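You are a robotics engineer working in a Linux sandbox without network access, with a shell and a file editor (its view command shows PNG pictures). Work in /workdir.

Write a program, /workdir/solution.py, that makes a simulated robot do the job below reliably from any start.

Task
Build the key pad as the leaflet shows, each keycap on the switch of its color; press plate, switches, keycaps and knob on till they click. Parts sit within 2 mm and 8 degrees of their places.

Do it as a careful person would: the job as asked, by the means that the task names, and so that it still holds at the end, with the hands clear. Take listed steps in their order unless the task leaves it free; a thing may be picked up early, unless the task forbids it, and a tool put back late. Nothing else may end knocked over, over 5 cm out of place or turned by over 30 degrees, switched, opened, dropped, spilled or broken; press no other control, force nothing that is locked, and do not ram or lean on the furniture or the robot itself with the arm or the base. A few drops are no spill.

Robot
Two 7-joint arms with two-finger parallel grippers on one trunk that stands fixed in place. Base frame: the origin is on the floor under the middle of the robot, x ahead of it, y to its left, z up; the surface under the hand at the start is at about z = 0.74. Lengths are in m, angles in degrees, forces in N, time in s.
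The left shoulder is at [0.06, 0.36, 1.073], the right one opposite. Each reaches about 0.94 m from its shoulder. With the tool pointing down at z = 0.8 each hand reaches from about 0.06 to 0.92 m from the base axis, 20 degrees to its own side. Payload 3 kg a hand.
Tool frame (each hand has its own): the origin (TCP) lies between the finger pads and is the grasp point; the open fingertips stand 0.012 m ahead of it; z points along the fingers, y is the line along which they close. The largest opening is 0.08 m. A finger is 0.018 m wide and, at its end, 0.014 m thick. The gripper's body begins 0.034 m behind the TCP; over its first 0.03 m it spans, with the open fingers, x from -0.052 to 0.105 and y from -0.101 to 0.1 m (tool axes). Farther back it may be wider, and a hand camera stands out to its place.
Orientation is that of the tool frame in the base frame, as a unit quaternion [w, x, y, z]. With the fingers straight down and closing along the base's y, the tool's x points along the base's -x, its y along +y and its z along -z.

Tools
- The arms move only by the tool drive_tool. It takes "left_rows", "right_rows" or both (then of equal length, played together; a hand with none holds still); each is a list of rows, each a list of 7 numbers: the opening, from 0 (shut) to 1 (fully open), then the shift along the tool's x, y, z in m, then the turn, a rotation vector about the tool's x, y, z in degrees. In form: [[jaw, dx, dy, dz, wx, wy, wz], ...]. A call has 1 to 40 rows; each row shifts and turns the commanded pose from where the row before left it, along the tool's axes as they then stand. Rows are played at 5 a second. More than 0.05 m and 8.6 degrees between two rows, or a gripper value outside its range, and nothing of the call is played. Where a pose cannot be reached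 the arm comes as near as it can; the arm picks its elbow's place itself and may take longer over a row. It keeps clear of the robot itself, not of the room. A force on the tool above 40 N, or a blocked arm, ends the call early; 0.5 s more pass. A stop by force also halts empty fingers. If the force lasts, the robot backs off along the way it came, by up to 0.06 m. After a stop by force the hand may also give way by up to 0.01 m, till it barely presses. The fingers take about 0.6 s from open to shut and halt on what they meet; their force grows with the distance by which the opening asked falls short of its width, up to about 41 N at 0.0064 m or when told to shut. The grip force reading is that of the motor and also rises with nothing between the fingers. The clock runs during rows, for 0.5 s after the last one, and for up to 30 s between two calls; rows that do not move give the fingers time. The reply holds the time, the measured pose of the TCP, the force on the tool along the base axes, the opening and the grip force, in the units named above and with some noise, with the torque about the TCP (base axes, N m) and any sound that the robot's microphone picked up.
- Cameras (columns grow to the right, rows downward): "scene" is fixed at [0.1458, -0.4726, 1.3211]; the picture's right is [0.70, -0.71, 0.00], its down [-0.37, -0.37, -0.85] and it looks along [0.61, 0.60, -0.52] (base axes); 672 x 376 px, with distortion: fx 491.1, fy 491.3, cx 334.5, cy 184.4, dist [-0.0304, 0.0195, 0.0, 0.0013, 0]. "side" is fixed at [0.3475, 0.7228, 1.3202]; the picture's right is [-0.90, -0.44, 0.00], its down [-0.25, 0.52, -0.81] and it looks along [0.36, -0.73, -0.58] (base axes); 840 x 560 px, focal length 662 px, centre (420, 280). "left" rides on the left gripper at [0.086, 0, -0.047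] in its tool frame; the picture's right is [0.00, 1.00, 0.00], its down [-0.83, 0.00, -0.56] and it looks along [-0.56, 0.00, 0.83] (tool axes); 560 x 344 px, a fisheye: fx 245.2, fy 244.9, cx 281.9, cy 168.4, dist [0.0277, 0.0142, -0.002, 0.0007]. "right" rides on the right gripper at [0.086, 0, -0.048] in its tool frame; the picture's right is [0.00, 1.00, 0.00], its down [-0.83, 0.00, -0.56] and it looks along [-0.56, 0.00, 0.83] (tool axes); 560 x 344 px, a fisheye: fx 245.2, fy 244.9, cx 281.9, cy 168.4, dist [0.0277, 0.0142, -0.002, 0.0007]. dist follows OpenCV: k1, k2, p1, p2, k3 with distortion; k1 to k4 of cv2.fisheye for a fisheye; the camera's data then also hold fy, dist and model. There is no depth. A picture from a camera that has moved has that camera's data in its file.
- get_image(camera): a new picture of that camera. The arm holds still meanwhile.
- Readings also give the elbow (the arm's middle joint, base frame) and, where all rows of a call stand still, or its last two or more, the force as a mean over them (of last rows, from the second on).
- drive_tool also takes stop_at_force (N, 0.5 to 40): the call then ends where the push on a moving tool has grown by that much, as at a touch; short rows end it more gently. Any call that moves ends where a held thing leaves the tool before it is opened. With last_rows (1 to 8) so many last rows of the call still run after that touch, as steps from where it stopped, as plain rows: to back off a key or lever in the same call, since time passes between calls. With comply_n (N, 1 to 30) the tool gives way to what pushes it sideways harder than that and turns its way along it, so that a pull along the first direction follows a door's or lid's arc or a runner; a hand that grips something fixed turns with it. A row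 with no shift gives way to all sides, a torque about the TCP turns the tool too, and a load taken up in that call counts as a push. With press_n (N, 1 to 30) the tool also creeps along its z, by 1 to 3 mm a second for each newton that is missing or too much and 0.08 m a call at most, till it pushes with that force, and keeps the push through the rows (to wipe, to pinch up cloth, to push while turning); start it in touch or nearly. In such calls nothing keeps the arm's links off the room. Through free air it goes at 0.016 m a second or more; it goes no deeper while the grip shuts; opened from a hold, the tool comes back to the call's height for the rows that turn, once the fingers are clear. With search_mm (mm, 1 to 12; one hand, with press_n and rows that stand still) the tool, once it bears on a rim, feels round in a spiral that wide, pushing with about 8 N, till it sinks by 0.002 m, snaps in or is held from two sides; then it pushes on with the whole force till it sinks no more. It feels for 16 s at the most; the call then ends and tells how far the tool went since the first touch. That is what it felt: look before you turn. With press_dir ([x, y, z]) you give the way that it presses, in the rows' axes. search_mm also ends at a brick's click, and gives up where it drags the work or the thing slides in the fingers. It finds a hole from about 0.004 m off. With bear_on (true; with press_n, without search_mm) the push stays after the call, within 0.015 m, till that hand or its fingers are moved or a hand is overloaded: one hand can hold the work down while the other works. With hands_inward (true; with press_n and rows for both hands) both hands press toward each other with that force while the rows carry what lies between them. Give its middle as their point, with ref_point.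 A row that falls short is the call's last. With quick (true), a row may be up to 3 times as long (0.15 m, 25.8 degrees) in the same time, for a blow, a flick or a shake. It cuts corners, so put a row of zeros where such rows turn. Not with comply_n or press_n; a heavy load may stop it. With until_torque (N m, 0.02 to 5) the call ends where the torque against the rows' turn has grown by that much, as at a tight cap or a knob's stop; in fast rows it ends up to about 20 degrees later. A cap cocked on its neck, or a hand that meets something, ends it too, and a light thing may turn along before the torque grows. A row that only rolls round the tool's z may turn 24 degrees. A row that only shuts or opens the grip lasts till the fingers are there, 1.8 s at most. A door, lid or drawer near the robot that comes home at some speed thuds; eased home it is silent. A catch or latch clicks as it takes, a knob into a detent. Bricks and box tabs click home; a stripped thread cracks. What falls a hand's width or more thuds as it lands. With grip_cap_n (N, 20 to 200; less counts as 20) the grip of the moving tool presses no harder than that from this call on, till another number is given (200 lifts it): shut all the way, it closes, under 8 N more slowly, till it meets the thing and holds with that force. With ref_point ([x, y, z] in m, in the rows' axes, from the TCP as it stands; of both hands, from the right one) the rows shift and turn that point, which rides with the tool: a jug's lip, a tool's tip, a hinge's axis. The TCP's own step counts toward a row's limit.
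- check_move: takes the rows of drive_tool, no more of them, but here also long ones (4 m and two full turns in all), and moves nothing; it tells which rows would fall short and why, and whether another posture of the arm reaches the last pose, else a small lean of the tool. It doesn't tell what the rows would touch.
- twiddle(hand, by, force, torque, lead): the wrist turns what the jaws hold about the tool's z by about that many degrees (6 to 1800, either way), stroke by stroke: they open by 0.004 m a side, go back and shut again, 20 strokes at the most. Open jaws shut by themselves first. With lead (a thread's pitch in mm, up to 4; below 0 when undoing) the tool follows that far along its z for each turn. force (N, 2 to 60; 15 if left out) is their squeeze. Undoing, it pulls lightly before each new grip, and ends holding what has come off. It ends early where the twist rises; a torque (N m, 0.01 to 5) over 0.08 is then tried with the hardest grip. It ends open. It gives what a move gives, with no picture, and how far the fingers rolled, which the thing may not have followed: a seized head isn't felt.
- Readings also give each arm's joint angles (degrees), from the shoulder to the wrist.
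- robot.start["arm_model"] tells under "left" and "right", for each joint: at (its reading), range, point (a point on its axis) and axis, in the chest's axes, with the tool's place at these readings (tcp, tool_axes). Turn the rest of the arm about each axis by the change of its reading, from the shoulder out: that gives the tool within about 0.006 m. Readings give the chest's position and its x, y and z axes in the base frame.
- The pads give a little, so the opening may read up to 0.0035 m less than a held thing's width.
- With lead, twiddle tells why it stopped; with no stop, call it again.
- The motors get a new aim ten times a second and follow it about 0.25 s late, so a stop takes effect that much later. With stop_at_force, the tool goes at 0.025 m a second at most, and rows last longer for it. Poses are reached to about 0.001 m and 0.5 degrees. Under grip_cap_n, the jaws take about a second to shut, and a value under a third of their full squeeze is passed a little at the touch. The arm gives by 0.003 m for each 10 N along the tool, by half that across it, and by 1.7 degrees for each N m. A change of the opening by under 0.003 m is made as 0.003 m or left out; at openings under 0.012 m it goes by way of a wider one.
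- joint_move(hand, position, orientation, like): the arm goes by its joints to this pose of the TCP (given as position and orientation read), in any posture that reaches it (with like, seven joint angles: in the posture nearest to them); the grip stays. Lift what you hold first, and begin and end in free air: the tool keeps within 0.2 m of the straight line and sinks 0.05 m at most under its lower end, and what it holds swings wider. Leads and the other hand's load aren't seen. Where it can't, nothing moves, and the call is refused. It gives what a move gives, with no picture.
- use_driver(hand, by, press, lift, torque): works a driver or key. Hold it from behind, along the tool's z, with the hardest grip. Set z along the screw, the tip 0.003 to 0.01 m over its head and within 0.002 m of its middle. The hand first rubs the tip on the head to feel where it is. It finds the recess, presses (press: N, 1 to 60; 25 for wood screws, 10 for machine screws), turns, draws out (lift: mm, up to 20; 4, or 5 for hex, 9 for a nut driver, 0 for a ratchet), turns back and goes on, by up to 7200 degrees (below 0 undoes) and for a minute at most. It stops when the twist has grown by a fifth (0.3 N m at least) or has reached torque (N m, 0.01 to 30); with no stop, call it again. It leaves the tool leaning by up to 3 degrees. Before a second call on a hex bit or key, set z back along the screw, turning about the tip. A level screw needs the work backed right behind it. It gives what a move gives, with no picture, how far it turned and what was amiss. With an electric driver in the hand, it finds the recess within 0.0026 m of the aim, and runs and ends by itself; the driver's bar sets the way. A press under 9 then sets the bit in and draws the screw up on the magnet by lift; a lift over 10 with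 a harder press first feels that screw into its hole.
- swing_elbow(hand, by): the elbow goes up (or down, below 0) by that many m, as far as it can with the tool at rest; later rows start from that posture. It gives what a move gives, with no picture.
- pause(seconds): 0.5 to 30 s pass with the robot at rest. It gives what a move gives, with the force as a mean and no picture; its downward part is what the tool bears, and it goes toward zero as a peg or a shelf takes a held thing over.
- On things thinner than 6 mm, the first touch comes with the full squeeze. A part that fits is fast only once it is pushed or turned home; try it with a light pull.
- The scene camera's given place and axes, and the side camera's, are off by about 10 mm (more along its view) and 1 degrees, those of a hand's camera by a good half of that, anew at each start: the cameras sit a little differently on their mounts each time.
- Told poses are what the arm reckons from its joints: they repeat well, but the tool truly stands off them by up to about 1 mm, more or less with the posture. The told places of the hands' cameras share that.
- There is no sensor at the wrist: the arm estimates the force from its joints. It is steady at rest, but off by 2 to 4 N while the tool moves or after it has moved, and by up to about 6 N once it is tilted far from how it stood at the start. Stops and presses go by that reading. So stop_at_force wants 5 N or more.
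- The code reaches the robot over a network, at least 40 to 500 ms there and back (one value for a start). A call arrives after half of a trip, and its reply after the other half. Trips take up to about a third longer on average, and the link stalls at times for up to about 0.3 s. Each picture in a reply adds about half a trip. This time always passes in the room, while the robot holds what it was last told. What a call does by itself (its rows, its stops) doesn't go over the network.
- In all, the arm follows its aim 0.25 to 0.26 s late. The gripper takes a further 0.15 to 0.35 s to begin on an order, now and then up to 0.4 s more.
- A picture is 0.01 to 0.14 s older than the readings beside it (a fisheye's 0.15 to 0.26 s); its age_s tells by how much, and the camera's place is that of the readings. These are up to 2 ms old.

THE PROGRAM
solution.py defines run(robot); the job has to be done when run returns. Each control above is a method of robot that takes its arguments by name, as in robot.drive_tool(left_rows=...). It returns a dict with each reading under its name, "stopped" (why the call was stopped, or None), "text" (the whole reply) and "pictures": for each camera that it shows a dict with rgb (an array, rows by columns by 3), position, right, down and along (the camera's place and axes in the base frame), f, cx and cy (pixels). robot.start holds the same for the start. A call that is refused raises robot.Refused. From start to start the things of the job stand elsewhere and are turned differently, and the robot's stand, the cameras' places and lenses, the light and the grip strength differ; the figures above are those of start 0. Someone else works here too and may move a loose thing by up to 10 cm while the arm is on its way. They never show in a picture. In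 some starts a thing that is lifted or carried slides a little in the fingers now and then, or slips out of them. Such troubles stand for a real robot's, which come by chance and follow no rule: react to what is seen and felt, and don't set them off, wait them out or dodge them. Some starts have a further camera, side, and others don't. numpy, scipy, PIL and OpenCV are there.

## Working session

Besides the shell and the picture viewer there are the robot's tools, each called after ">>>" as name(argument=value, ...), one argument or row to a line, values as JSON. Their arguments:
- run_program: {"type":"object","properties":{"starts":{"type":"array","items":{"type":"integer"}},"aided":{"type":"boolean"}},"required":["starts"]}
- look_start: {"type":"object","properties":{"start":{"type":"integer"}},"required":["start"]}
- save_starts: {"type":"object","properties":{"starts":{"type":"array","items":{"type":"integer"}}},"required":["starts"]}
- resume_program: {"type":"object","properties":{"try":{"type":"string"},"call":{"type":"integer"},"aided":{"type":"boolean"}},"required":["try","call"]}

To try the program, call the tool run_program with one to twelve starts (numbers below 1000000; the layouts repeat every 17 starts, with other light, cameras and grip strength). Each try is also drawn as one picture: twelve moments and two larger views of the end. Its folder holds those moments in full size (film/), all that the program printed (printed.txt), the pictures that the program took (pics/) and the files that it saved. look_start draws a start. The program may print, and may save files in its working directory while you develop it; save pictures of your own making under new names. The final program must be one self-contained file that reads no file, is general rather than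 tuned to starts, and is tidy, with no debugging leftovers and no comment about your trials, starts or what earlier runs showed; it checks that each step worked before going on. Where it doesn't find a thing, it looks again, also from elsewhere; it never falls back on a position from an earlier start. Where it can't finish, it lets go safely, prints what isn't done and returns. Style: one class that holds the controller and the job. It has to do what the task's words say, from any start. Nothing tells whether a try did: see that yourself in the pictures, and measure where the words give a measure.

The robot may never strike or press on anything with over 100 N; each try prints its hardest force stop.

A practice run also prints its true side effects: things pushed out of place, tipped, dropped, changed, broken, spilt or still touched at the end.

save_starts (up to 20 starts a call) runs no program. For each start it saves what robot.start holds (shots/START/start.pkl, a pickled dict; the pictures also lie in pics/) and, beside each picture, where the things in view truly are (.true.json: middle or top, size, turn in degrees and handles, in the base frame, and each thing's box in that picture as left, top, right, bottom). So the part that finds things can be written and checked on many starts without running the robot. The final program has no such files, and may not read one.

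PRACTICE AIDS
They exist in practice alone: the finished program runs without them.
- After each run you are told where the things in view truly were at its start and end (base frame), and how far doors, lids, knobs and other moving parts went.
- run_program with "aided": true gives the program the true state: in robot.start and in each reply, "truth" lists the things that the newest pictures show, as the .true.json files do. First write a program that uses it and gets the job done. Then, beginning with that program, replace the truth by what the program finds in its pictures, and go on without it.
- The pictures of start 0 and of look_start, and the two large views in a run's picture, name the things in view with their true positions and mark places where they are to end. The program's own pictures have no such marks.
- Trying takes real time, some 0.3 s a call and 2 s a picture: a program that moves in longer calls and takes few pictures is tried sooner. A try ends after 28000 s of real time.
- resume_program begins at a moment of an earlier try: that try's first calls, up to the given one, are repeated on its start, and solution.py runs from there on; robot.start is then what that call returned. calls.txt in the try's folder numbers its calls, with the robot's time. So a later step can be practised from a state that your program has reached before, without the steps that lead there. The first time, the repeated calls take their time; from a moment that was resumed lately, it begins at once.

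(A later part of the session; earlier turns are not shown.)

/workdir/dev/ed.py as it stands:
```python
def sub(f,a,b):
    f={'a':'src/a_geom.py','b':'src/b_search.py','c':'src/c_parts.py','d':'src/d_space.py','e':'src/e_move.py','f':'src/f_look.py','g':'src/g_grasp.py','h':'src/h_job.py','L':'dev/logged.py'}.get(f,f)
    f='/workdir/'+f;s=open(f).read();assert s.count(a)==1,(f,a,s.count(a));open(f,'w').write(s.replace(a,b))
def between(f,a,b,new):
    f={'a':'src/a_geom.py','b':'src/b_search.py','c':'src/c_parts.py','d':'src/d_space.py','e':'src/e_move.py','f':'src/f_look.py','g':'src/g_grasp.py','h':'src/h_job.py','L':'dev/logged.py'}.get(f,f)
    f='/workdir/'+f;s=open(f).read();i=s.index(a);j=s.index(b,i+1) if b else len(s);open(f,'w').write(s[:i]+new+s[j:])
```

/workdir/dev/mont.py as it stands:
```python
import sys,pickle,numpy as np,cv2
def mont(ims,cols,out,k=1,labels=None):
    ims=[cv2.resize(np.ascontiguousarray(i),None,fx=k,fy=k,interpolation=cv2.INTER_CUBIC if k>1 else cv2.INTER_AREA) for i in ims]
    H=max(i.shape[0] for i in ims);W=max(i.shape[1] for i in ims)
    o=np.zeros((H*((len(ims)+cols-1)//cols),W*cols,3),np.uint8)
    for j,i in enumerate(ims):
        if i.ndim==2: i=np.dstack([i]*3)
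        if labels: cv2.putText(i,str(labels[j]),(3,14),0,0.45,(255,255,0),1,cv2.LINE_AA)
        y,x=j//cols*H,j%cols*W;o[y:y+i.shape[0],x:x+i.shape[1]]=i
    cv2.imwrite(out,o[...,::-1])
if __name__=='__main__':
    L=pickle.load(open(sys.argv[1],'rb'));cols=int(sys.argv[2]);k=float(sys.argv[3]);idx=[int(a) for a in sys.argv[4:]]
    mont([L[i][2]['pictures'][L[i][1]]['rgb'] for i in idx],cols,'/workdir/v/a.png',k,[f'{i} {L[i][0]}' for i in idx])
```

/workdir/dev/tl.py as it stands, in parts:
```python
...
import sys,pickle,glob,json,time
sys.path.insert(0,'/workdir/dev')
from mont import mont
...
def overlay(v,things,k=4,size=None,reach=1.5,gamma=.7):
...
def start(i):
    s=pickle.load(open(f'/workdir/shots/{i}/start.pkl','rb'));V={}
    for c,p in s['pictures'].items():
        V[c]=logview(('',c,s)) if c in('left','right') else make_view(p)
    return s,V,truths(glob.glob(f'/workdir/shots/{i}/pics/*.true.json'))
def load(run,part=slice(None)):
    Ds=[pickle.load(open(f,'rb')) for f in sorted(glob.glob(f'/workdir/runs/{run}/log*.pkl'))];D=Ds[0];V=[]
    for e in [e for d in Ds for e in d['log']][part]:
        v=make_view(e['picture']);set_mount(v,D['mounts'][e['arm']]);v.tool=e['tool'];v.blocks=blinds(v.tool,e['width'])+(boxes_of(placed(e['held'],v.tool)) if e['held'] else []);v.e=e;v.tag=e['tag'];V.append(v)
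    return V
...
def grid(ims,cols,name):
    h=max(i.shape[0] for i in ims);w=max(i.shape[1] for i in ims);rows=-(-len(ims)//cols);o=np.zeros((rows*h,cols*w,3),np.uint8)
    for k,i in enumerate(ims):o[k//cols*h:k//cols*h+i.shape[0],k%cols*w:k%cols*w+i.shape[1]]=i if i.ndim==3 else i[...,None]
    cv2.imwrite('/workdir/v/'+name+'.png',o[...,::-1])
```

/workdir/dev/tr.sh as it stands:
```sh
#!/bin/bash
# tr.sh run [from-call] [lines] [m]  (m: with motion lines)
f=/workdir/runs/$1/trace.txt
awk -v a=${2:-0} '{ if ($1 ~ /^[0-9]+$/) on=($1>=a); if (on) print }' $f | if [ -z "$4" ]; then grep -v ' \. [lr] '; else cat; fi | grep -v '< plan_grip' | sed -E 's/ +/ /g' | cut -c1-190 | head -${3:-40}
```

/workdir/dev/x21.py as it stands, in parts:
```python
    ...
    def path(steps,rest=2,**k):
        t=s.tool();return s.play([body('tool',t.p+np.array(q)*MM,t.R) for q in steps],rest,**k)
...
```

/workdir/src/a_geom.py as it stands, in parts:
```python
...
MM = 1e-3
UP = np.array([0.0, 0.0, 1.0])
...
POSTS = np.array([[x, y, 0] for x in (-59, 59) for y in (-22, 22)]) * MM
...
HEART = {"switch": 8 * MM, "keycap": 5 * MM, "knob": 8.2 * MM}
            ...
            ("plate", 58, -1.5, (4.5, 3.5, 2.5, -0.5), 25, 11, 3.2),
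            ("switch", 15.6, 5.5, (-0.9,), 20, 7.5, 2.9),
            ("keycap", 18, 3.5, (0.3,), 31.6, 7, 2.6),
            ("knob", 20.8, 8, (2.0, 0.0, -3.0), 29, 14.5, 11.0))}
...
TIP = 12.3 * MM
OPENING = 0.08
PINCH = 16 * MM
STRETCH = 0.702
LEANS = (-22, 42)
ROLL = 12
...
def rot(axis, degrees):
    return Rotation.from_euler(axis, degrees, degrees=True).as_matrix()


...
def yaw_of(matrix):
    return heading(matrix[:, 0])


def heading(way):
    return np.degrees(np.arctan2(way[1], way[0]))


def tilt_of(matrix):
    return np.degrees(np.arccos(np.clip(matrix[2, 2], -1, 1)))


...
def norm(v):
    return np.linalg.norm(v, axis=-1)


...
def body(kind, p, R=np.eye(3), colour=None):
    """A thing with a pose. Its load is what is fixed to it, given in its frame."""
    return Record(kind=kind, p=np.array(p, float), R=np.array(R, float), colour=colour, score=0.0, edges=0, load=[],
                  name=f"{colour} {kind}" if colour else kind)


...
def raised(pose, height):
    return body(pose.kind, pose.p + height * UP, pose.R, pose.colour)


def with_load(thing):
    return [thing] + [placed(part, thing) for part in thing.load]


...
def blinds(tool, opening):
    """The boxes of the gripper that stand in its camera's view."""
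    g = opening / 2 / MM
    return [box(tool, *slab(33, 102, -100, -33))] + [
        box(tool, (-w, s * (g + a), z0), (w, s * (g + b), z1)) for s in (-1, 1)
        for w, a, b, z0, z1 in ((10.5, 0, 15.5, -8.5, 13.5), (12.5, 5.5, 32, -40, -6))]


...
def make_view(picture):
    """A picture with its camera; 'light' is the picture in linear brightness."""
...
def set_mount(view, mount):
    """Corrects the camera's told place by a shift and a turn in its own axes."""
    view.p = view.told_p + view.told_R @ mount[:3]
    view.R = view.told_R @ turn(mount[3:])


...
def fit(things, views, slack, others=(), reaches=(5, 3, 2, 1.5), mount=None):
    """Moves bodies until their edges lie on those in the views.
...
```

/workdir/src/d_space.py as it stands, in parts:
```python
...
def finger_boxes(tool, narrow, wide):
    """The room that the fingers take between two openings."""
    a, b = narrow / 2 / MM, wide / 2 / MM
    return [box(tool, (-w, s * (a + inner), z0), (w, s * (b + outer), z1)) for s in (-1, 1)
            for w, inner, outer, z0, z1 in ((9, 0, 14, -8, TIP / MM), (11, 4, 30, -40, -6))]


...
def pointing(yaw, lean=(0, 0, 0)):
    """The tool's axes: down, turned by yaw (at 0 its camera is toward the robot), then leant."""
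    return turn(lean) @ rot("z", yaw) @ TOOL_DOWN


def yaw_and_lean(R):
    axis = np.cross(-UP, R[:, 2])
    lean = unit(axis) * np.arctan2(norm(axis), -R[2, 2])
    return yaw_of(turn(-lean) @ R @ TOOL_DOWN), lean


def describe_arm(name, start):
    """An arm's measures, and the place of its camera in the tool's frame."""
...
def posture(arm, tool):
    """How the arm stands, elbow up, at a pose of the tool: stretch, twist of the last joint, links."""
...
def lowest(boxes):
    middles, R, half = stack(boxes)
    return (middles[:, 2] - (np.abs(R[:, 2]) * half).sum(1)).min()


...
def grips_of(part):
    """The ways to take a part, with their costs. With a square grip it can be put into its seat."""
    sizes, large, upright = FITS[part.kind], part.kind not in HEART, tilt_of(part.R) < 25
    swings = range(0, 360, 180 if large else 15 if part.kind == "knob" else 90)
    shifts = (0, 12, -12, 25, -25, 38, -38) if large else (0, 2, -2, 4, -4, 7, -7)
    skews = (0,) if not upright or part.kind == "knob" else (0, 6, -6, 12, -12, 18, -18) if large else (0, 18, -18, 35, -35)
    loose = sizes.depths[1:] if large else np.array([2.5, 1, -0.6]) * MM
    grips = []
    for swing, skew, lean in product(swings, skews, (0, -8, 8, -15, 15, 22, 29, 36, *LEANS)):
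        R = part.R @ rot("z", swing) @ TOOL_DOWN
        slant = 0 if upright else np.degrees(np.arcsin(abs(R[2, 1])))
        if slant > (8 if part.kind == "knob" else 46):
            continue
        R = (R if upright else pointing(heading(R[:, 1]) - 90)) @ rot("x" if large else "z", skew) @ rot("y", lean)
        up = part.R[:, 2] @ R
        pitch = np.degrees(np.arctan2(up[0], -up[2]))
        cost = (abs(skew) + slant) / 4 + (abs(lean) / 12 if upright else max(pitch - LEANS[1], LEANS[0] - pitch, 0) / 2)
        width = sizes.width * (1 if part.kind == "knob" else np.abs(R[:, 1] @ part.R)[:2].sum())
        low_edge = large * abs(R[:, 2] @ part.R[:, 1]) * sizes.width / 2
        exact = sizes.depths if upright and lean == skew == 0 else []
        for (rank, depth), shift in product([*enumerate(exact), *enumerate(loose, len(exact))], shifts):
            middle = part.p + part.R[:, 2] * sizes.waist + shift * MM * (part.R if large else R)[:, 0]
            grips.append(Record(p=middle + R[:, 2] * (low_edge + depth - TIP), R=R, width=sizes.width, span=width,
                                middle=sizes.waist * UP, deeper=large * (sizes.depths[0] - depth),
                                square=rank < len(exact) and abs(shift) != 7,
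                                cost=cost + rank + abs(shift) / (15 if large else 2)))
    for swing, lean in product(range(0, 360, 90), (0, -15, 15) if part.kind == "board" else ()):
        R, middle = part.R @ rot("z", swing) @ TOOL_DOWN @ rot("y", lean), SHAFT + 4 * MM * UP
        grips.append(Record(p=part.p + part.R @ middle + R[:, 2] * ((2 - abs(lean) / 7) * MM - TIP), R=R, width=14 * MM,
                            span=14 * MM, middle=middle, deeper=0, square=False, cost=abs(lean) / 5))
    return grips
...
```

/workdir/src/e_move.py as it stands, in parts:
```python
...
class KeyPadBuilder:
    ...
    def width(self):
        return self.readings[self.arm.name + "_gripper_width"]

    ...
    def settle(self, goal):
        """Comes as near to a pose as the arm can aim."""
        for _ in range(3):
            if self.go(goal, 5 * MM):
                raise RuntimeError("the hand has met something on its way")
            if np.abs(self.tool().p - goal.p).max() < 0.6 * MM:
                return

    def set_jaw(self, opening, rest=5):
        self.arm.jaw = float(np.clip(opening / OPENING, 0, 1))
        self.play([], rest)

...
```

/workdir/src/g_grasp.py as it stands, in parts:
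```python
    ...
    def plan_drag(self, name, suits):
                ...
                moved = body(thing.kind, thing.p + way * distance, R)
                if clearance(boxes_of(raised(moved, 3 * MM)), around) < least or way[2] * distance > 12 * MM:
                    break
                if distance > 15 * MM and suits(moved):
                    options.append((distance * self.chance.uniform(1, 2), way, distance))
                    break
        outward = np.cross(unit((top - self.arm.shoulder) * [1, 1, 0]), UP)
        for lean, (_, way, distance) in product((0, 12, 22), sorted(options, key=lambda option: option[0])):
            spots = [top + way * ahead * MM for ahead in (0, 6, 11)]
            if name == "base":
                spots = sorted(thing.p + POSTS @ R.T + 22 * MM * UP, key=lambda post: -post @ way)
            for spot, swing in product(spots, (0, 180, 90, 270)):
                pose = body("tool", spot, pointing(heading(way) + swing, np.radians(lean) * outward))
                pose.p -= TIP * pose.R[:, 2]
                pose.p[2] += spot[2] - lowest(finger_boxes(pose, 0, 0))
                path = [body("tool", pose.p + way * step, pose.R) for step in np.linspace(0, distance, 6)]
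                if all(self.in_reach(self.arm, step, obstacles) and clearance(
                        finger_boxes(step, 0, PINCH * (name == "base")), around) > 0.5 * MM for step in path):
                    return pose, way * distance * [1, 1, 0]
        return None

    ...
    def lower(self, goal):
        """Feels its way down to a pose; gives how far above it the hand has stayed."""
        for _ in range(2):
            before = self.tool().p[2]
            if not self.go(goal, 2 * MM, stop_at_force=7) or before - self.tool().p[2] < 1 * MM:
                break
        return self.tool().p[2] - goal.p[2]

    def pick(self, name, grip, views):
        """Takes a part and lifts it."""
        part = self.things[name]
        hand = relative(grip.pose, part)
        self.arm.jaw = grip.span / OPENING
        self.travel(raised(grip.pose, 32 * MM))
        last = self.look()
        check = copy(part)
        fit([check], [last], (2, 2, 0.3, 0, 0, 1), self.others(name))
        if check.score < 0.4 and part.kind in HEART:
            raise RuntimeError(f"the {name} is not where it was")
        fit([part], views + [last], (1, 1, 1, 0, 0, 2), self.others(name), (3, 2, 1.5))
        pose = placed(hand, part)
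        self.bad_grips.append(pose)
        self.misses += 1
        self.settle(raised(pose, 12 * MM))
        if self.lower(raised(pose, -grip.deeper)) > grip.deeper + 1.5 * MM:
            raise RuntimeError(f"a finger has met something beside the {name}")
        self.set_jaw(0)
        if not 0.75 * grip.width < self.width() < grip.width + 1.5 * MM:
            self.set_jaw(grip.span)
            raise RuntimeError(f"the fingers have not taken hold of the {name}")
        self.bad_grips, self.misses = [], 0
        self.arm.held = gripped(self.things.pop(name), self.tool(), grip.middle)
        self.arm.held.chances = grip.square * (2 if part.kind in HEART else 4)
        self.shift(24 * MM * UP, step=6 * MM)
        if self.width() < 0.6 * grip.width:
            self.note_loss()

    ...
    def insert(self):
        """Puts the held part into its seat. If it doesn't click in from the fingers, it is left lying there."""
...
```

>>> run_program(
  starts=[2,4,8],
  aided=true,
)

```text
start 2: the program ran to its end; ended at 339 s after 157 calls; force stops 2, the hardest at 40 N; side effects: none; picture: runs/034_start2/film.png
truly, at the start (base frame, m): pad base middle [0.667, 0.123, 0.754], turned -30.0 degrees; pad circuit board middle [0.745, 0.308, 0.767], turned 49.0 degrees; switch plate middle [0.64, 0.329, 0.757], turned -91.0 degrees; red switch middle [0.8, 0.004, 0.748], turned -34.0 degrees; yellow switch middle [0.639, -0.155, 0.752], turned 155.0 degrees; blue switch middle [0.805, -0.185, 0.748], turned 155.0 degrees; green switch middle [0.595, -0.055, 0.752], turned 2.0 degrees; orange switch middle [0.606, -0.104, 0.752], turned 84.0 degrees; purple switch middle [0.72, -0.129, 0.752], turned 122.0 degrees; red keycap middle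 [0.602, -0.155, 0.749], turned -9.0 degrees; yellow keycap middle [0.776, -0.144, 0.749], turned 27.0 degrees; blue keycap middle [0.781, -0.038, 0.749], turned 0.0 degrees; green keycap middle [0.659, -0.033, 0.749], turned -125.0 degrees; orange keycap middle [0.808, -0.087, 0.745], turned -3.0 degrees; purple keycap middle [0.725, -0.048, 0.749], turned 89.0 degrees; volume knob middle [0.657, -0.108, 0.752], turned -114.0 degrees
truly, at the end (base frame, m): pad base middle [0.667, 0.123, 0.754], turned -30.0 degrees; pad circuit board middle [0.745, 0.308, 0.767], turned 49.0 degrees; switch plate middle [0.64, 0.329, 0.757], turned -91.0 degrees; red switch middle [0.8, 0.004, 0.748], turned -34.0 degrees; yellow switch middle [0.639, -0.155, 0.752], turned 155.0 degrees; blue switch middle [0.805, -0.185, 0.748], turned 155.0 degrees; green switch middle [0.596, -0.055, 0.752], turned 2.0 degrees; orange switch middle [0.609, -0.1, 0.752], turned 83.0 degrees; purple switch middle [0.722, -0.131, 0.752], turned 123.0 degrees; red keycap middle [0.602, -0.155, 0.749], turned -9.0 degrees; yellow keycap middle [0.776, -0.144, 0.749], turned 27.0 degrees; blue keycap middle [0.782, -0.038, 0.749], turned 0.0 degrees; green keycap middle [0.66, -0.034, 0.749], turned -125.0 degrees; orange keycap middle [0.808, -0.087, 0.745], turned -3.0 degrees; purple keycap middle [0.685, -0.106, 0.749], turned 96.0 degrees; volume knob middle [0.657, -0.108, 0.752], turned -114.0 degrees
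switch lim z3.2 w14.7 g19 Fz-1 dz-0.2 | z4.2 w14.7 g19 Fz-0 dz-0.1 | z5.0 w14.7 g19 Fz-0 dz0.0 | z6.3 w13.1 g19 Fz-0 dz0.0 | z7.3 w12.8 g19 Fz-0 dz0.0 | z8.3 w12.8 g19 Fz-1 dz0.0 | z9.4 w11.8 g0 Fz1 dz1.8 ![]
switch cap z2.8 w14.7 g18 Fz-0 dz0.1 | z3.8 w14.7 g17 Fz-2 dz0.0 | z4.7 w14.7 g17 Fz-1 dz0.1 | z6.0 w13.1 g17 Fz-1 dz0.1 | z7.1 w13.1 g18 Fz-1 dz0.0 | z8.2 w12.8 g18 Fz-1 dz0.0 | z9.0 w0.0 g30 Fz3 dz5.8 ![]
switch full z2.9 w14.4 g40 Fz1 dz0.0 | z3.9 w14.4 g40 Fz0 dz0.0 | z5.1 w14.4 g40 Fz-0 dz0.0 | z6.0 w12.5 g40 Fz-1 dz0.0 | z6.9 w12.5 g40 Fz-1 dz0.0 | z7.8 w12.5 g40 Fz-1 dz0.0 | z9.0 w2.6 g40 Fz1 dz2.4 !['40']
keycap lim z2.3 w17.3 g19 Fz0 dz0.0 | z3.2 w14.7 g13 Fz2 dz5.0 !['40'] | z4.0 w16.6 g18 Fz0 dz0.0 | z5.1 w12.2 g0 Fz4 dz4.6 ![] | z5.8 w15.0 g0 Fz2 dz3.5 ![]
keycap cap z1.9 w0.0 g6 Fz-0 dz0.0 | z2.9 w0.0 g7 Fz-0 dz0.0 | z3.7 w0.0 g8 Fz-1 dz-0.1 | z5.0 w0.0 g31 Fz-0 dz0.0 | z6.1 w0.0 g8 Fz-0 dz0.0

start 4: the program ran to its end; ended at 353 s after 185 calls; force stops 1, the hardest at 52 N; side effects: none; picture: runs/034_start4/film.png
truly, at the start (base frame, m): pad base middle [0.637, -0.224, 0.754], turned 172.0 degrees; pad circuit board middle [0.61, -0.404, 0.768], turned 89.0 degrees; switch plate middle [0.705, -0.405, 0.757], turned 89.0 degrees; red switch middle [0.75, -0.026, 0.752], turned -5.0 degrees; yellow switch middle [0.735, 0.025, 0.752], turned 90.0 degrees; blue switch middle [0.703, -0.002, 0.752], turned 122.0 degrees; green switch middle [0.735, -0.063, 0.752], turned 90.0 degrees; orange switch middle [0.774, -0.098, 0.748], turned -127.0 degrees; purple switch middle [0.593, 0.073, 0.752], turned 162.0 degrees; red keycap middle [0.663, 0.003, 0.749], turned -123.0 degrees; yellow keycap middle [0.717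, 0.071, 0.749], turned -1.0 degrees; blue keycap middle [0.645, 0.07, 0.749], turned 163.0 degrees; green keycap middle [0.678, -0.036, 0.749], turned 24.0 degrees; orange keycap middle [0.604, 0.037, 0.749], turned -150.0 degrees; purple keycap middle [0.741, -0.109, 0.745], turned -85.0 degrees; volume knob middle [0.601, -0.024, 0.752], turned -14.0 degrees
truly, at the end (base frame, m): pad base middle [0.637, -0.224, 0.754], turned 172.0 degrees; pad circuit board middle [0.61, -0.404, 0.768], turned 89.0 degrees; switch plate middle [0.705, -0.405, 0.757], turned 89.0 degrees; red switch middle [0.751, -0.026, 0.752], turned -5.0 degrees; yellow switch middle [0.737, 0.024, 0.752], turned 90.0 degrees; blue switch middle [0.705, -0.002, 0.752], turned 122.0 degrees; green switch middle [0.736, -0.063, 0.752], turned 90.0 degrees; orange switch middle [0.774, -0.098, 0.748], turned -127.0 degrees; purple switch middle [0.59, 0.071, 0.752], turned 162.0 degrees; red keycap middle [0.664, 0.003, 0.749], turned -123.0 degrees; yellow keycap middle [0.718, 0.07, 0.749], turned -1.0 degrees; blue keycap middle [0.646, 0.07, 0.749], turned 163.0 degrees; green keycap middle [0.68, -0.036, 0.749], turned 24.0 degrees; orange keycap middle [0.604, 0.037, 0.749], turned -150.0 degrees; purple keycap middle [0.741, -0.109, 0.745], turned -85.0 degrees; volume knob middle [0.638, -0.07, 0.752], turned -21.0 degrees
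switch lim z2.7 w14.4 g20 Fz-0 dz0.0 | z3.8 w14.8 g20 Fz1 dz0.1 | z4.7 w14.4 g20 Fz1 dz0.0 | z5.8 w12.8 g17 Fz0 dz0.0 | z6.8 w12.8 g16 Fz0 dz0.0 | z7.8 w12.8 g17 Fz-0 dz0.0 | z8.9 w11.6 g0 Fz2 dz2.2 ![]
switch cap z3.1 w14.8 g19 Fz-0 dz0.0 | z3.9 w14.8 g18 Fz1 dz0.0 | z5.0 w12.8 g20 Fz0 dz0.4 | z6.2 w12.8 g17 Fz-1 dz0.1 | z6.6 w12.8 g18 Fz0 dz0.0 | z8.3 w12.8 g18 Fz-2 dz-0.1 | z9.3 w3.2 g20 Fz3 dz1.7
switch full z4.7 w14.4 g40 Fz17 dz0.0 | z4.6 w14.4 g40 Fz25 dz0.0 !['52'] | z4.9 w14.4 g41 Fz1 dz0.0 | z6.0 w12.4 g41 Fz1 dz0.0 | z6.9 w12.4 g41 Fz1 dz0.0 | z7.9 w12.4 g42 Fz2 dz0.0 | z8.9 w2.8 g41 Fz6 dz3.1
keycap lim z1.6 w17.2 g20 Fz0 dz0.0 | z2.6 w17.2 g20 Fz-1 dz0.0 | z3.6 w12.0 g0 Fz2 dz5.8 ![] | z4.9 w15.6 g0 Fz4 dz3.7 ![] | z6.3 w14.8 g0 Fz4 dz3.0
keycap cap z2.1 w17.2 g20 Fz-1 dz0.0 | z3.1 w17.2 g18 Fz0 dz0.0 | z4.2 w16.8 g18 Fz0 dz0.0 | z5.3 w0.0 g3 Fz7 dz4.1 | z5.5 w0.0 g0 Fz6 dz3.8
keycap full z2.2 w16.8 g41 Fz2 dz0.0 | z3.2 w16.4 g40 Fz2 dz0.1 | z4.2 w0.0 g28 Fz8 dz5.0 | z5.0 w0.0 g32 Fz7 dz4.4 | z6.4 w0.0 g32 Fz4 dz2.9

start 8: the program ran to its end; ended at 377 s after 188 calls; force stops 1, the hardest at 363 N; side effects: none; picture: runs/034_start8/film.png
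truly, at the start (base frame, m): pad base middle [0.67, -0.168, 0.754], turned -34.0 degrees; pad circuit board middle [0.604, -0.359, 0.768], turned 94.0 degrees; switch plate middle [0.699, -0.352, 0.757], turned 94.0 degrees; red switch middle [0.726, 0.031, 0.752], turned -69.0 degrees; yellow switch middle [0.574, 0.025, 0.752], turned 60.0 degrees; blue switch middle [0.606, 0.12, 0.752], turned -3.0 degrees; green switch middle [0.735, -0.013, 0.752], turned 90.0 degrees; orange switch middle [0.704, 0.066, 0.752], turned -27.0 degrees; purple switch middle [0.706, 0.113, 0.752], turned 121.0 degrees; red keycap middle [0.743, 0.118, 0.749], turned 129.0 degrees; yellow keycap middle [0.675, -0.027, 0.749], turned -36.0 degrees; blue keycap middle [0.588, -0.013, 0.749], turned 90.0 degrees; green keycap middle [0.772, -0.055, 0.745], turned 94.0 degrees; orange keycap middle [0.683, 0.013, 0.749], turned 51.0 degrees; purple keycap middle [0.636, -0.013, 0.749], turned 90.0 degrees; volume knob middle [0.72, -0.071, 0.748], turned -58.0 degrees
truly, at the end (base frame, m): pad base middle [0.67, -0.168, 0.754], turned -34.0 degrees; pad circuit board middle [0.604, -0.359, 0.768], turned 94.0 degrees; switch plate middle [0.699, -0.352, 0.757], turned 94.0 degrees; red switch middle [0.726, 0.031, 0.752], turned -69.0 degrees; yellow switch middle [0.574, 0.025, 0.752], turned 60.0 degrees; blue switch middle [0.606, 0.119, 0.752], turned -3.0 degrees; green switch middle [0.652, -0.066, 0.747], turned 43.0 degrees; orange switch middle [0.704, 0.066, 0.752], turned -27.0 degrees; purple switch middle [0.643, 0.045, 0.752], turned 120.0 degrees; red keycap middle [0.743, 0.118, 0.749], turned 129.0 degrees; yellow keycap middle [0.672, -0.027, 0.749], turned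 -35.0 degrees; blue keycap middle [0.588, -0.013, 0.749], turned 90.0 degrees; green keycap middle [0.772, -0.055, 0.745], turned 94.0 degrees; orange keycap middle [0.685, 0.011, 0.749], turned 51.0 degrees; purple keycap middle [0.636, -0.014, 0.749], turned 90.0 degrees; volume knob middle [0.72, -0.071, 0.748], turned -58.0 degrees
switch lim z2.9 w14.6 g20 Fz1 dz0.0 | z4.2 w14.6 g19 Fz0 dz0.0 | z5.1 w14.6 g20 Fz-0 dz0.1 | z6.2 w13.0 g16 Fz-1 dz0.7 | z6.9 w13.0 g19 Fz-1 dz0.0 | z8.1 w11.7 g0 Fz1 dz3.2 ![] | z8.9 w13.0 g18 Fz1 dz0.5
switch cap z2.7 w14.8 g18 Fz1 dz0.0 | z3.7 w14.8 g18 Fz0 dz0.0 | z4.8 w14.8 g19 Fz1 dz0.1 | z5.9 w13.0 g17 Fz1 dz0.0 | z6.9 w13.0 g17 Fz1 dz0.0 | z7.8 w13.0 g17 Fz0 dz0.1 | z9.0 w13.0 g17 Fz-0 dz0.4
switch full z3.1 w14.2 g40 Fz-0 dz0.1 | z4.4 w14.2 g40 Fz-1 dz-0.1 | z5.3 w12.6 g40 Fz0 dz0.2 | z5.5 w12.8 g40 Fz1 dz0.2 | z6.8 w12.6 g40 Fz0 dz-0.1 | z7.8 w12.6 g41 Fz-0 dz0.0 | z9.3 w0.0 g31 Fz29 dz22.0 !['363']
keycap lim z2.3 w17.3 g20 Fz0 dz0.1 | z2.6 w17.3 g19 Fz-0 dz0.0 | z3.5 w16.7 g18 Fz1 dz0.1 | z5.5 w15.5 g0 Fz3 dz3.6 ![] | z6.2 w15.1 g0 Fz5 dz3.1
keycap cap z1.8 w17.3 g19 Fz-0 dz-0.1 | z2.6 w17.3 g19 Fz0 dz0.1 | z3.8 w14.0 g18 Fz5 dz4.9 | z5.2 w0.0 g1 Fz3 dz4.3 ![] | z6.1 w0.0 g30 Fz7 dz3.3
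keycap full z1.5 w16.9 g40 Fz1 dz0.1 | z2.6 w16.9 g40 Fz0 dz0.0 | z3.6 w16.4 g40 Fz1 dz0.1 | z5.1 w0.0 g27 Fz7 dz4.3 | z6.0 w0.0 g31 Fz6 dz3.4
```

```bash
cd /workdir
cat > /tmp/e.py <<'E'
import sys;sys.path.insert(0,'/workdir/dev')
from ed import *
sub('a','("switch", 15.6, 5.5, (-0.9,)','("switch", 15.6, 5.5, (-1.3,)')
sub('a','("keycap", 18, 3.5, (0.3,)','("keycap", 18, 3.5, (1.4,)')
sub('d','''    loose = sizes.depths[1:] if large else np.array([2.5, 1, -0.6]) * MM
''','''    loose = sizes.depths[1:] if large else sizes.depths if upright else np.array([2.5, 1, -0.6]) * MM
    if upright and part.kind == "switch":
        loose = [3.3 * MM, *loose]
''')
sub('d','''        low_edge = large * abs(R[:, 2] @ part.R[:, 1]) * sizes.width / 2
''','''        extra = abs(R[:, 2] @ part.R[:, 1]) * sizes.width / 2 if large else -upright * 9 * MM * np.tan(np.radians(abs(lean)))
''')
sub('d','(low_edge + depth - TIP)','(depth + extra - TIP)')
between('g','''        if self.lower(raised(pose, -grip.deeper))''','''        self.bad_grips, self.misses = [], 0''','''        standing = part.kind in HEART and tilt_of(part.R) < 5
        height = lowest(finger_boxes(pose, 0, 0)) - part.p[2]
        deeper = height + 3 * MM if standing else grip.deeper
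        touch = self.lower(raised(pose, -deeper)) - deeper
        if touch > 1.5 * MM:
            raise RuntimeError(f"a finger has met something beside the {name}")
        if standing:
            error = (touch + height) * (abs(touch + height) < 2.2 * MM)
            part.p[2] += error
            self.settle(raised(pose, error))
        self.set_jaw(min(grip.width, grip.narrow) - SQUEEZE, 6)
        if not self.arm.jaw * OPENING + MM < self.width() < grip.width + 1.5 * MM:
            self.set_jaw(grip.span)
            raise RuntimeError(f"the fingers have not taken hold of the {name}")
''')
sub('g','self.set_jaw(min(grip.width, grip.narrow) - SQUEEZE, 6)','self.set_jaw(grip.width - SQUEEZE, 6)')
sub('d','R=R, width=sizes.width, span=width,','R=R, width=min(sizes.width, width), span=width,')
sub('g','''        if self.width() < 0.6 * grip.width:
''','''        self.set_jaw(0, 3)
        if self.width() < 0.6 * grip.width:
''')
sub('a','PINCH = 16 * MM\n','PINCH = 16 * MM\nSQUEEZE = 4.5 * MM\n')
between('g','            spots = [top + way','                pose.p -= TIP','''            spots = [(top, (x, y, 0)) for x in (0, 5, -5) for y in (7, -7, 11, -11)]
            if name == "base":
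                spots = [(thing.p + post + 23.5 * MM * UP, (0, 0, 0)) for post in sorted(POSTS @ R.T, key=lambda post: -post @ way)]
            for (spot, offset), swing in product(spots, (0, 180, 90, 270)):
                pose = body("tool", spot, pointing(heading(way) + swing, np.radians(lean) * outward))
                pose.p += pose.R @ offset * MM
''')
E
python3 /tmp/e.py; cat > /tmp/a.py <<'E'
import sys;sys.path.insert(0,'/workdir/dev')
from tl import *
V=load('033_start11',slice(-1,None))
for n,t in V[-1].e['things'].items(): print(n,t.p*1e3,round(yaw_of(t.R),1),round(tilt_of(t.R),1)) if t.kind not in HEART else 0
print(V[-1].e['arms'],V[-1].e['builder'])
E
python3 /tmp/a.py;  dev/tr.sh 033_start11 108 20; dev/tr.sh 033_start8 95 14; dev/tr.sh 033_start2 600 30 m
```

```text
table [  0.      0.    739.766] 0.0 0.0
leaflet [574.589 -89.387 740.016] 92.0 0.0
left tray [710.161  95.076 739.473] -180.0 0.1
right tray [ 713.042 -299.569  741.929] -0.1 0.2
plate [ 703.061 -111.734  763.4  ] 115.6 0.0
{'left': (array([-0.001, -0.002,  0.002, -0.004,  0.01 , -0.012]), np.float64(0.7397660460929594), np.float64(0.2950000000000002)), 'right': (array([-0.002,  0.007,  0.009, -0.008,  0.005, -0.009]), np.float64(0.7390955209991867), 0)} right
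 110 37 207 < calibrate <tray [710.26 95.42 739.77] y-179.9 t0.1 s0.94> mount [-1.27 -2.44 1.98] [-0.21 0.56 -0.68] (1.8s)
 110 37 207 < track left tray True <tray [710.26 95.42 739.77] y-179.9 t0.1 s0.95> (0.1s)
 110 37 207 < scan 
 <red switch [738.34 51.49 744.27] y45.8 t0.0 s0.73> true [-0.34 -0.49 -0.27] t0
 <red keycap [638.73 23.51 744.05] y-5.4 t0.0 s0.87> true [-0.73 -0.51 -0.05] t0
 <orange keycap [701.39 122.26 744.21] y48.8 t0.0 s0.95> true [-0.39 -0.26 -0.21] t0
 <orange switch [792.05 172.86 744.45] y156.5 t0.0 s0.61> true [-0.05 -0.86 -0.45] t1
 <yellow keycap [638.31 125.12 744.22] y0.9 t0.0 s0.97> true [-0.31 -0.12 -0.22] t0
 <yellow switch [739.17 163.13 744.37] y70.4 t0.0 s0.70> true [-0.17 -0.13 -0.37] t0
 <green keycap [728.14 19.93 744.1 ] y-4.0 t0.0 s0.90> true [-0.14 -0.93 -0.1 ] t0
 <green switch [825.74 23.06 741.43] y60.4 t0.0 s0.71> true [ 0.26 -0.06 -2.43] t13
 <blue keycap [593.91 164.28 740.12] y3.6 t0.0 s0.83> true [-0.91 -0.28 -0.12] t0
 <blue switch [726.42 86.41 743.76] y1.3 t0.0 s0.77> true [-0.42 -0.41 0.24] t0
 <purple keycap [686.73 37.52 744.12] y0.3 t0.0 s0.92> true [-0.73 -0.52 -0.12] t0
 <purple switch [786.23 40.59 744.22] y-1.4 t0.0 s0.68> true [-0.23 -0.59 -0.22] t0
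 <knob [777.11 76.35 744.06] y58.4 t0.0 s0.65> true [-0.11 -0.35 -0.06] t0 (43.7s)
 110 37 207 > inspect [red switch, -134.6]
 114 39 242 < track left tray True <tray [710.16 95.08 739.47] y-180.0 t0.1 s0.93> (0.0s)
 114 39 242 < scan 
 <red switch [737.81 51.14 743.55] y46.2 t0.0 s0.61> true [ 0.19 -0.14 0.45] t0
 96 30 210 < track left tray True <tray [660.11 43.64 738.72] y0.0 t0.1 s1.00> (0.0s)
 96 30 210 < scan 
 <red switch [725.92 29.54 742.69] y21.0 t0.0 s0.81> true [0.08 1.46 1.31] t0
 <orange keycap [683.03 11.7 742.75] y50.1 t0.0 s0.97> true [-0.03 1.3 1.25] t0
 <orange switch [704.21 64.78 742.8 ] y61.8 t0.0 s0.64> true [-0.21 1.22 1.2 ] t0
 <yellow keycap [674.99 -28.41 742.65] y54.4 t0.0 s0.86> true [0.01 1.41 1.35] t0
 <green switch [734.99 -14.25 742.97] y-0.0 t0.0 s0.97> true [0.01 1.25 1.03] t0 (5.4s)
 96 30 210 < inspect (5.4s)
 96 30 210 > pick [red switch, <grip right sq1 c1.3 o23.6 [725.92 29.54 761.39] y111 l0>, [<>, <>]]
 102 31 227 < pick None <red switch [ 0.01 -0. 19.32] y-90.0 t179.8 s0.00> (0.1s)
 102 31 227 > insert []
 102 31 227 > line_up []
 104 32 231 < check_hold [<red switch [-0.06 1.94 18.97] y-89.4 t177.6 s0.00>, 0.7778] <red switch [ 0.01 -0. 19.32] y-90.0 t179.8 s0.00> true [-1.22 0.2 17.8 ] t1 (0.1s)
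 104 32 231 < track plate True <plate [ 671.04 -169.03 763.28] y-33.7 t0.1 s0.91> (0.0s)
 601 129 1485 . r 4 [808.3 -87.6 766.2] F [0.3 1.2 0.8] w25.9 
 602 129 1486 . r 1 [807. -86.5 766.1] F [0.1 1.7 1.1] w25.9 
 603 129 1489 . r 7 [806.8 -86.6 754.4] F [0.3 1.2 0.8] w25.9 
 604 129 1491 . r 0 [806.9 -86.5 754.5] F [0.3 1.2 0.8] w16.6 
 605 129 1494 . r 5 [807.3 -86.2 778.4] F [-0.1 1.3 -0.2] w16.6 
 605 129 1494 < pick None <orange keycap [ 0.56 0. 15.49] y-180.0 t171.9 s0.00> (0.1s)
 605 129 1494 > set_down []
 605 129 1494 < plan_drop <tool [671.9 24.4 754.86] y-93.6 t172.0 s0.00> (0.1s)
 606 129 1499 . r 19 [671.6 23.8 764.8] F [0.8 1. 0.1] w16.6 
 607 129 1502 . r 6 [671.5 24.7 755.4] F [-0. 1.2 0.7] w16.6 
 608 129 1504 . r 0 [671.5 24.7 755.5] F [-0. 1.1 0.8] w27.8 
 609 129 1506 . r 5 [671.9 25.1 782.6] F [ 0.2 0.7 -0.5] w27.8 
 609 129 1506 > take [orange keycap]
 610 129 1511 . r 19 [ 449.5 -451.2 1100. ] F [-0. 0.6 -0.4] w27.8 
 610 129 1511 > inspect [orange keycap, -93.59]
 611 129 1516 . l 18 [625.1 -20.2 795.5] F [-0. -0.3 1.4] w35.8 
 613 130 1518 . l 4 [681.2 -5.9 795.4] F [-0.2 -0.8 -0.1] w35.8 
 613 130 1518 ! inspect RuntimeError('the hand has not reached its aim')
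 613 130 1518 ! take RuntimeError('the hand has not reached its aim')
 613 130 1518 > recover []
 613 130 1518 > take [orange keycap]
 613 130 1518 > inspect [orange keycap, -93.59]
 614 130 1520 . l 3 [623.5 -20.6 794.8] F [ 0.2 -1.2 0.1] w35.8 
 616 131 1522 . l 4 [681.6 -6.4 795.4] F [-0.2 -0.9 -0.8] w35.8 
 616 131 1522 ! inspect RuntimeError('the hand has not reached its aim')
 616 131 1522 ! take RuntimeError('the hand has not reached its aim')
 616 131 1522 > recover []
 616 131 1522 > take [orange keycap]
 616 131 1522 > inspect [orange keycap, -93.59]
 617 131 1524 . l 3 [623.6 -20.5 794.4] F [ 0.8 -1.8 -0.1] w35.8 
```

```bash
cd /workdir; cat > /tmp/a.py <<'E'
import sys;sys.path.insert(0,'/workdir/dev')
from tl import *
s0=start(2)[0];arms={n:describe_arm(n,s0) for n in('left','right')}
print(np.array(s0['arm_model']['left']['range']).T)
import glob
L=[e for f in sorted(glob.glob('/workdir/runs/033_start2/log*.pkl')) for e in pickle.load(open(f,'rb'))['log']]
for i,e in enumerate(L[:134]):
    if e['arm']!='left' or (i<100 and i%6): continue
    r=e['readings'];p=posture(arms['left'],e['tool']);print(i,e['call'],e['tag'],(e['tool'].p*1e3).round(),'yaw %.0f'%yaw_and_lean(e['tool'].R)[0],np.round(r['left_joint angles']),'elb',(np.array(r['left_elbow'])*1e3).round(),'d%.0f'%(norm(r['left_elbow']-p.elbow)*1e3),'st%.3f tw%.0f'%(p.stretch,p.twist))
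E
python3 /tmp/a.py
```

```text
[[-164.  -99. -164.    6. -164.  -33. -209.]
 [ 164.   99.  164.  174.  164.  179.  119.]]
0 3 calibrate [672. 328. 834.] yaw -3 [  2.  31.   1. 113.  -1.  36.   0.] elb [ 292.  350. 1303.] d2 st0.525 tw-0
6 15 calibrate [625. 391. 834.] yaw 177 [ -37.   30.   33.  123.  -28.   35. -167.] elb [ 260.  455. 1313.] d85 st0.478 tw-186
12 27 locate [763. 276. 843.] yaw -132 [  -8.   46.   18.   87.  -17.   50. -116.] elb [ 342.  372. 1238.] d46 st0.621 tw-125
18 49 line_up [644. 134. 805.] yaw -30 [ 20.  36.   1. 110.  -1.  35.  -8.] elb [ 296.  271. 1281.] d2 st0.541 tw-9
24 70 line_up [725. 202. 804.] yaw -30 [ 16.  44.  -2.  94.   3.  42. -18.] elb [ 330.  289. 1243.] d7 st0.599 tw-17
30 101 hunt [686. -92. 870.] yaw -125 [ 26.  56.  16.  63. -14.  63. -83.] elb [ 325.  204. 1182.] d29 st0.684 tw-89
48 166 inspect [ 631. -179.  802.] yaw -130 [ 33.  68.  21.  53. -22.  62. -79.] elb [ 316.  162. 1119.] d33 st0.700 tw-87
54 207 inspect [680. -27. 798.] yaw -85 [ 23.  53.  11.  79. -12.  49. -47.] elb [ 331.  225. 1197.] d29 st0.646 tw-53
60 225 inspect [736. 112. 825.] yaw -21 [20. 48. -0. 84. -0. 49. -1.] elb [ 332.  260. 1224.] d0 st0.633 tw-1
66 261 inspect [ 645. -100.  800.] yaw -0 [ 48.  56. -14.  74.  14.  52.  31.] elb [ 280.  145. 1182.] d34 st0.659 tw38
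72 293 pick [ 605. -105.  795.] yaw -6 [ 51.  51. -13.  84.  14.  47.  27.] elb [ 262.  141. 1208.] d36 st0.632 tw35
78 331 inspect [749.   2. 797.] yaw -88 [ 30.  64.  -4.  59.   4.  58. -62.] elb [ 340.  206. 1140.] d8 st0.691 tw-60
84 377 inspect [ 499. -158.  791.] yaw -99 [ 56.  45.  -7.  95.   7.  41. -53.] elb [ 227.  132. 1238.] d19 st0.597 tw-49
96 432 pick [664.  33. 788.] yaw -81 [ 44.  48. -17.  92.  19.  43. -63.] elb [ 286.  179. 1225.] d52 st0.604 tw-52
101 468 inspect [675. -25. 795.] yaw -90 [ 50.  55. -24.  80.  26.  50. -71.] elb [ 279.  148. 1191.] d65 st0.641 tw-58
102 470 inspect [761.   1. 804.] yaw -90 [ 38.  69. -22.  50.  23.  64. -71.] elb [ 333.  185. 1113.] d33 st0.703 tw-63
103 472 pick [720.  23. 788.] yaw -91 [ 44.  59. -24.  74.  26.  53. -76.] elb [ 306.  169. 1171.] d59 st0.658 tw-64
104 480 line_up [686. 129. 824.] yaw -30 [ 53.  47. -37.  98.  37.  48. -32.] elb [ 267.  171. 1240.] d109 st0.579 tw-10
105 493 inspect [593. -49. 798.] yaw -124 [ 54.  45. -18.  97.  19.  42. -98.] elb [ 245.  151. 1242.] d53 st0.589 tw-87
106 495 inspect [677. -77. 799.] yaw -124 [ 46.  59. -16.  68.  17.  54. -97.] elb [ 293.  151. 1166.] d37 st0.671 tw-89
107 497 pick [656. -37. 792.] yaw -125 [  48.   52.  -18.   83.   19.   47. -102.] elb [ 280.  156. 1203.] d48 st0.633 tw-91
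108 505 inspect [654.  69. 798.] yaw -22 [ 59.  49. -36.  98.  39.  45. -19.] elb [ 249.  144. 1228.] d114 st0.576 tw4
109 507 inspect [663. 157. 808.] yaw -22 [ 55.  46. -39. 105.  40.  44. -28.] elb [ 259.  168. 1247.] d122 st0.552 tw-4
110 509 inspect [642.  31. 795.] yaw -22 [ 61.  51. -36.  96.  39.  47. -15.] elb [ 241.  132. 1221.] d113 st0.585 tw7
111 511 inspect [649. 120. 805.] yaw -22 [ 58.  46. -38. 105.  40.  43. -24.] elb [ 248.  157. 1247.] d121 st0.550 tw0
112 513 pick [606.  88. 785.] yaw -143 [  42.   38.  -15.  112.   17.   32. -128.] elb [ 264.  204. 1274.] d49 st0.528 tw-116
113 523 inspect [533.  80. 797.] yaw -143 [  48.   29.  -16.  126.   17.   27. -124.] elb [ 226.  209. 1310.] d46 st0.468 tw-112
114 525 inspect [604.  27. 797.] yaw -143 [  47.   40.  -16.  106.   18.   37. -122.] elb [ 256.  183. 1265.] d49 st0.555 tw-112
115 527 pick [604.  78. 788.] yaw -137 [  44.   38.  -17.  112.   19.   33. -122.] elb [ 260.  197. 1274.] d53 st0.530 tw-109
116 534 line_up [624. 126. 821.] yaw -30 [ 72.  46. -48. 113.  33.  38. -24.] elb [ 202.  128. 1253.] d159 st0.521 tw9
120 561 inspect [532.  75. 794.] yaw -139 [ 153.  -51. -123.  121.  -64.   47.  -67.] elb [ 335.  422. 1238.] d210 st0.469 tw-107
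121 563 inspect [607.  28. 794.] yaw -139 [ 160.  -64. -120.  101.  -66.   58.  -72.] elb [ 368.  396. 1175.] d212 st0.556 tw-107
122 565 pick [599.  72. 788.] yaw -47 [ 155.  -59. -123.  108.  -64.   53.   18.] elb [ 357.  420. 1196.] d211 st0.529 tw-19
123 571 line_up [623. 127. 823.] yaw -30 [ 154.  -51. -124.  109.  -68.   59.   37.] elb [ 338.  418. 1235.] d180 st0.522 tw10
124 581 inspect [558. 111. 828.] yaw -122 [ 139.  -62. -109.  120.  -72.   61.  -52.] elb [ 331.  492. 1199.] d272 st0.470 tw-95
125 583 inspect [643.  88. 829.] yaw -122 [ 150.  -67. -112.  101.  -70.   66.  -60.] elb [ 360.  447. 1167.] d237 st0.556 tw-97
129 612 inspect [625. -20. 796.] yaw -93 [ 164.  -77. -111.   90.  -76.   70.  -25.] elb [ 383.  375. 1116.] d231 st0.596 tw-60
130 615 inspect [624. -21. 795.] yaw -94 [160. -90. -99.  90. -90.  81. -24.] elb [ 385.  390. 1061.] d275 st0.596 tw-60
131 618 inspect [624. -20. 794.] yaw -94 [160. -90. -99.  90. -90.  81. -24.] elb [ 385.  389. 1061.] d274 st0.597 tw-60
132 621 inspect [624. -20. 796.] yaw -94 [160. -90. -99.  90. -90.  81. -24.] elb [ 385.  390. 1061.] d275 st0.597 tw-60
133 624 inspect [623. -20. 795.] yaw -94 [160. -90. -99.  90. -90.  81. -24.] elb [ 385.  390. 1062.] d275 st0.596 tw-60
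```

```bash
cd /workdir; cat > /tmp/a.py <<'E'
import sys;sys.path.insert(0,'/workdir/dev')
from tl import *
import glob
def get(run,n=8):
    L=[e for f in sorted(glob.glob(f'/workdir/runs/{run}/log*.pkl'))[:2] for e in pickle.load(open(f,'rb'))['log']]
    k=[i for i,e in enumerate(L) if e['tag']=='calibrate' and e['arm']=='left'][0]
    V=[]
    for e in L[k:k+n]:
        v=make_view(e['picture']);v.tool=e['tool'];v.blocks=blinds(v.tool,e['width']);v.e=e;V.append(v)
    return V
ims=[]
for run in ('033_start8','033_start9','033_start1'):
    V=get(run);th=V[1].e['things'];rough=th['left tray'];others=[p for n,t in th.items() if n not in('left tray','table') for p in with_load(t)]
    for swing in (0,90):
        thing,m=body('tray',rough.p,rough.R@rot('z',swing)),np.zeros(6)
        for c in range(1,9):
            set_mount(V[c-1],m);fit([thing],V[:c],(8,8,8,3,3,4),others,(16,12,8,5,3,2,1.5),m)
        print(run,swing,rough.p*1e3,thing.p*1e3,round(yaw_of(thing.R),1),round(thing.score,2),m[:3]*1e3,np.degrees(m[3:]))
        if run=='033_start8' and swing==0: ims=[overlay(v,thing,1) for v in V]
grid(ims,4,'a')
E
python3 /tmp/a.py
```

```text
033_start8 0 [703.342  38.996 716.463] [686.291  40.518 763.644] 92.2 0.51 [ -5.061  16.989 -41.54 ] [-0.021  1.05  -1.093]
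033_start8 90 [703.342  38.996 716.463] [659.369  45.513 740.433] -179.9 0.99 [ 0.695 -2.986 -0.726] [ 0.023 -0.12   0.413]
033_start9 0 [746.877  -5.716 717.057] [739.367  -0.922 719.39 ] 90.8 0.43 [ 3.853 -6.066 -3.266] [ 0.089 -0.097 -0.77 ]
033_start9 90 [746.877  -5.716 717.057] [764.116 -21.033 710.396] 168.1 0.31 [-0.247  6.641  6.064] [ 1.262 -0.283 -0.098]
033_start1 0 [753.986  85.163 716.568] [735.188  96.242 726.652] 91.8 0.34 [  2.787  -4.637 -11.498] [ 1.236  1.424 -0.518]
033_start1 90 [753.986  85.163 716.568] [709.723  95.097 740.683] -179.9 0.96 [ 2.663 -5.192 -1.603] [-0.353  0.399  0.427]
```

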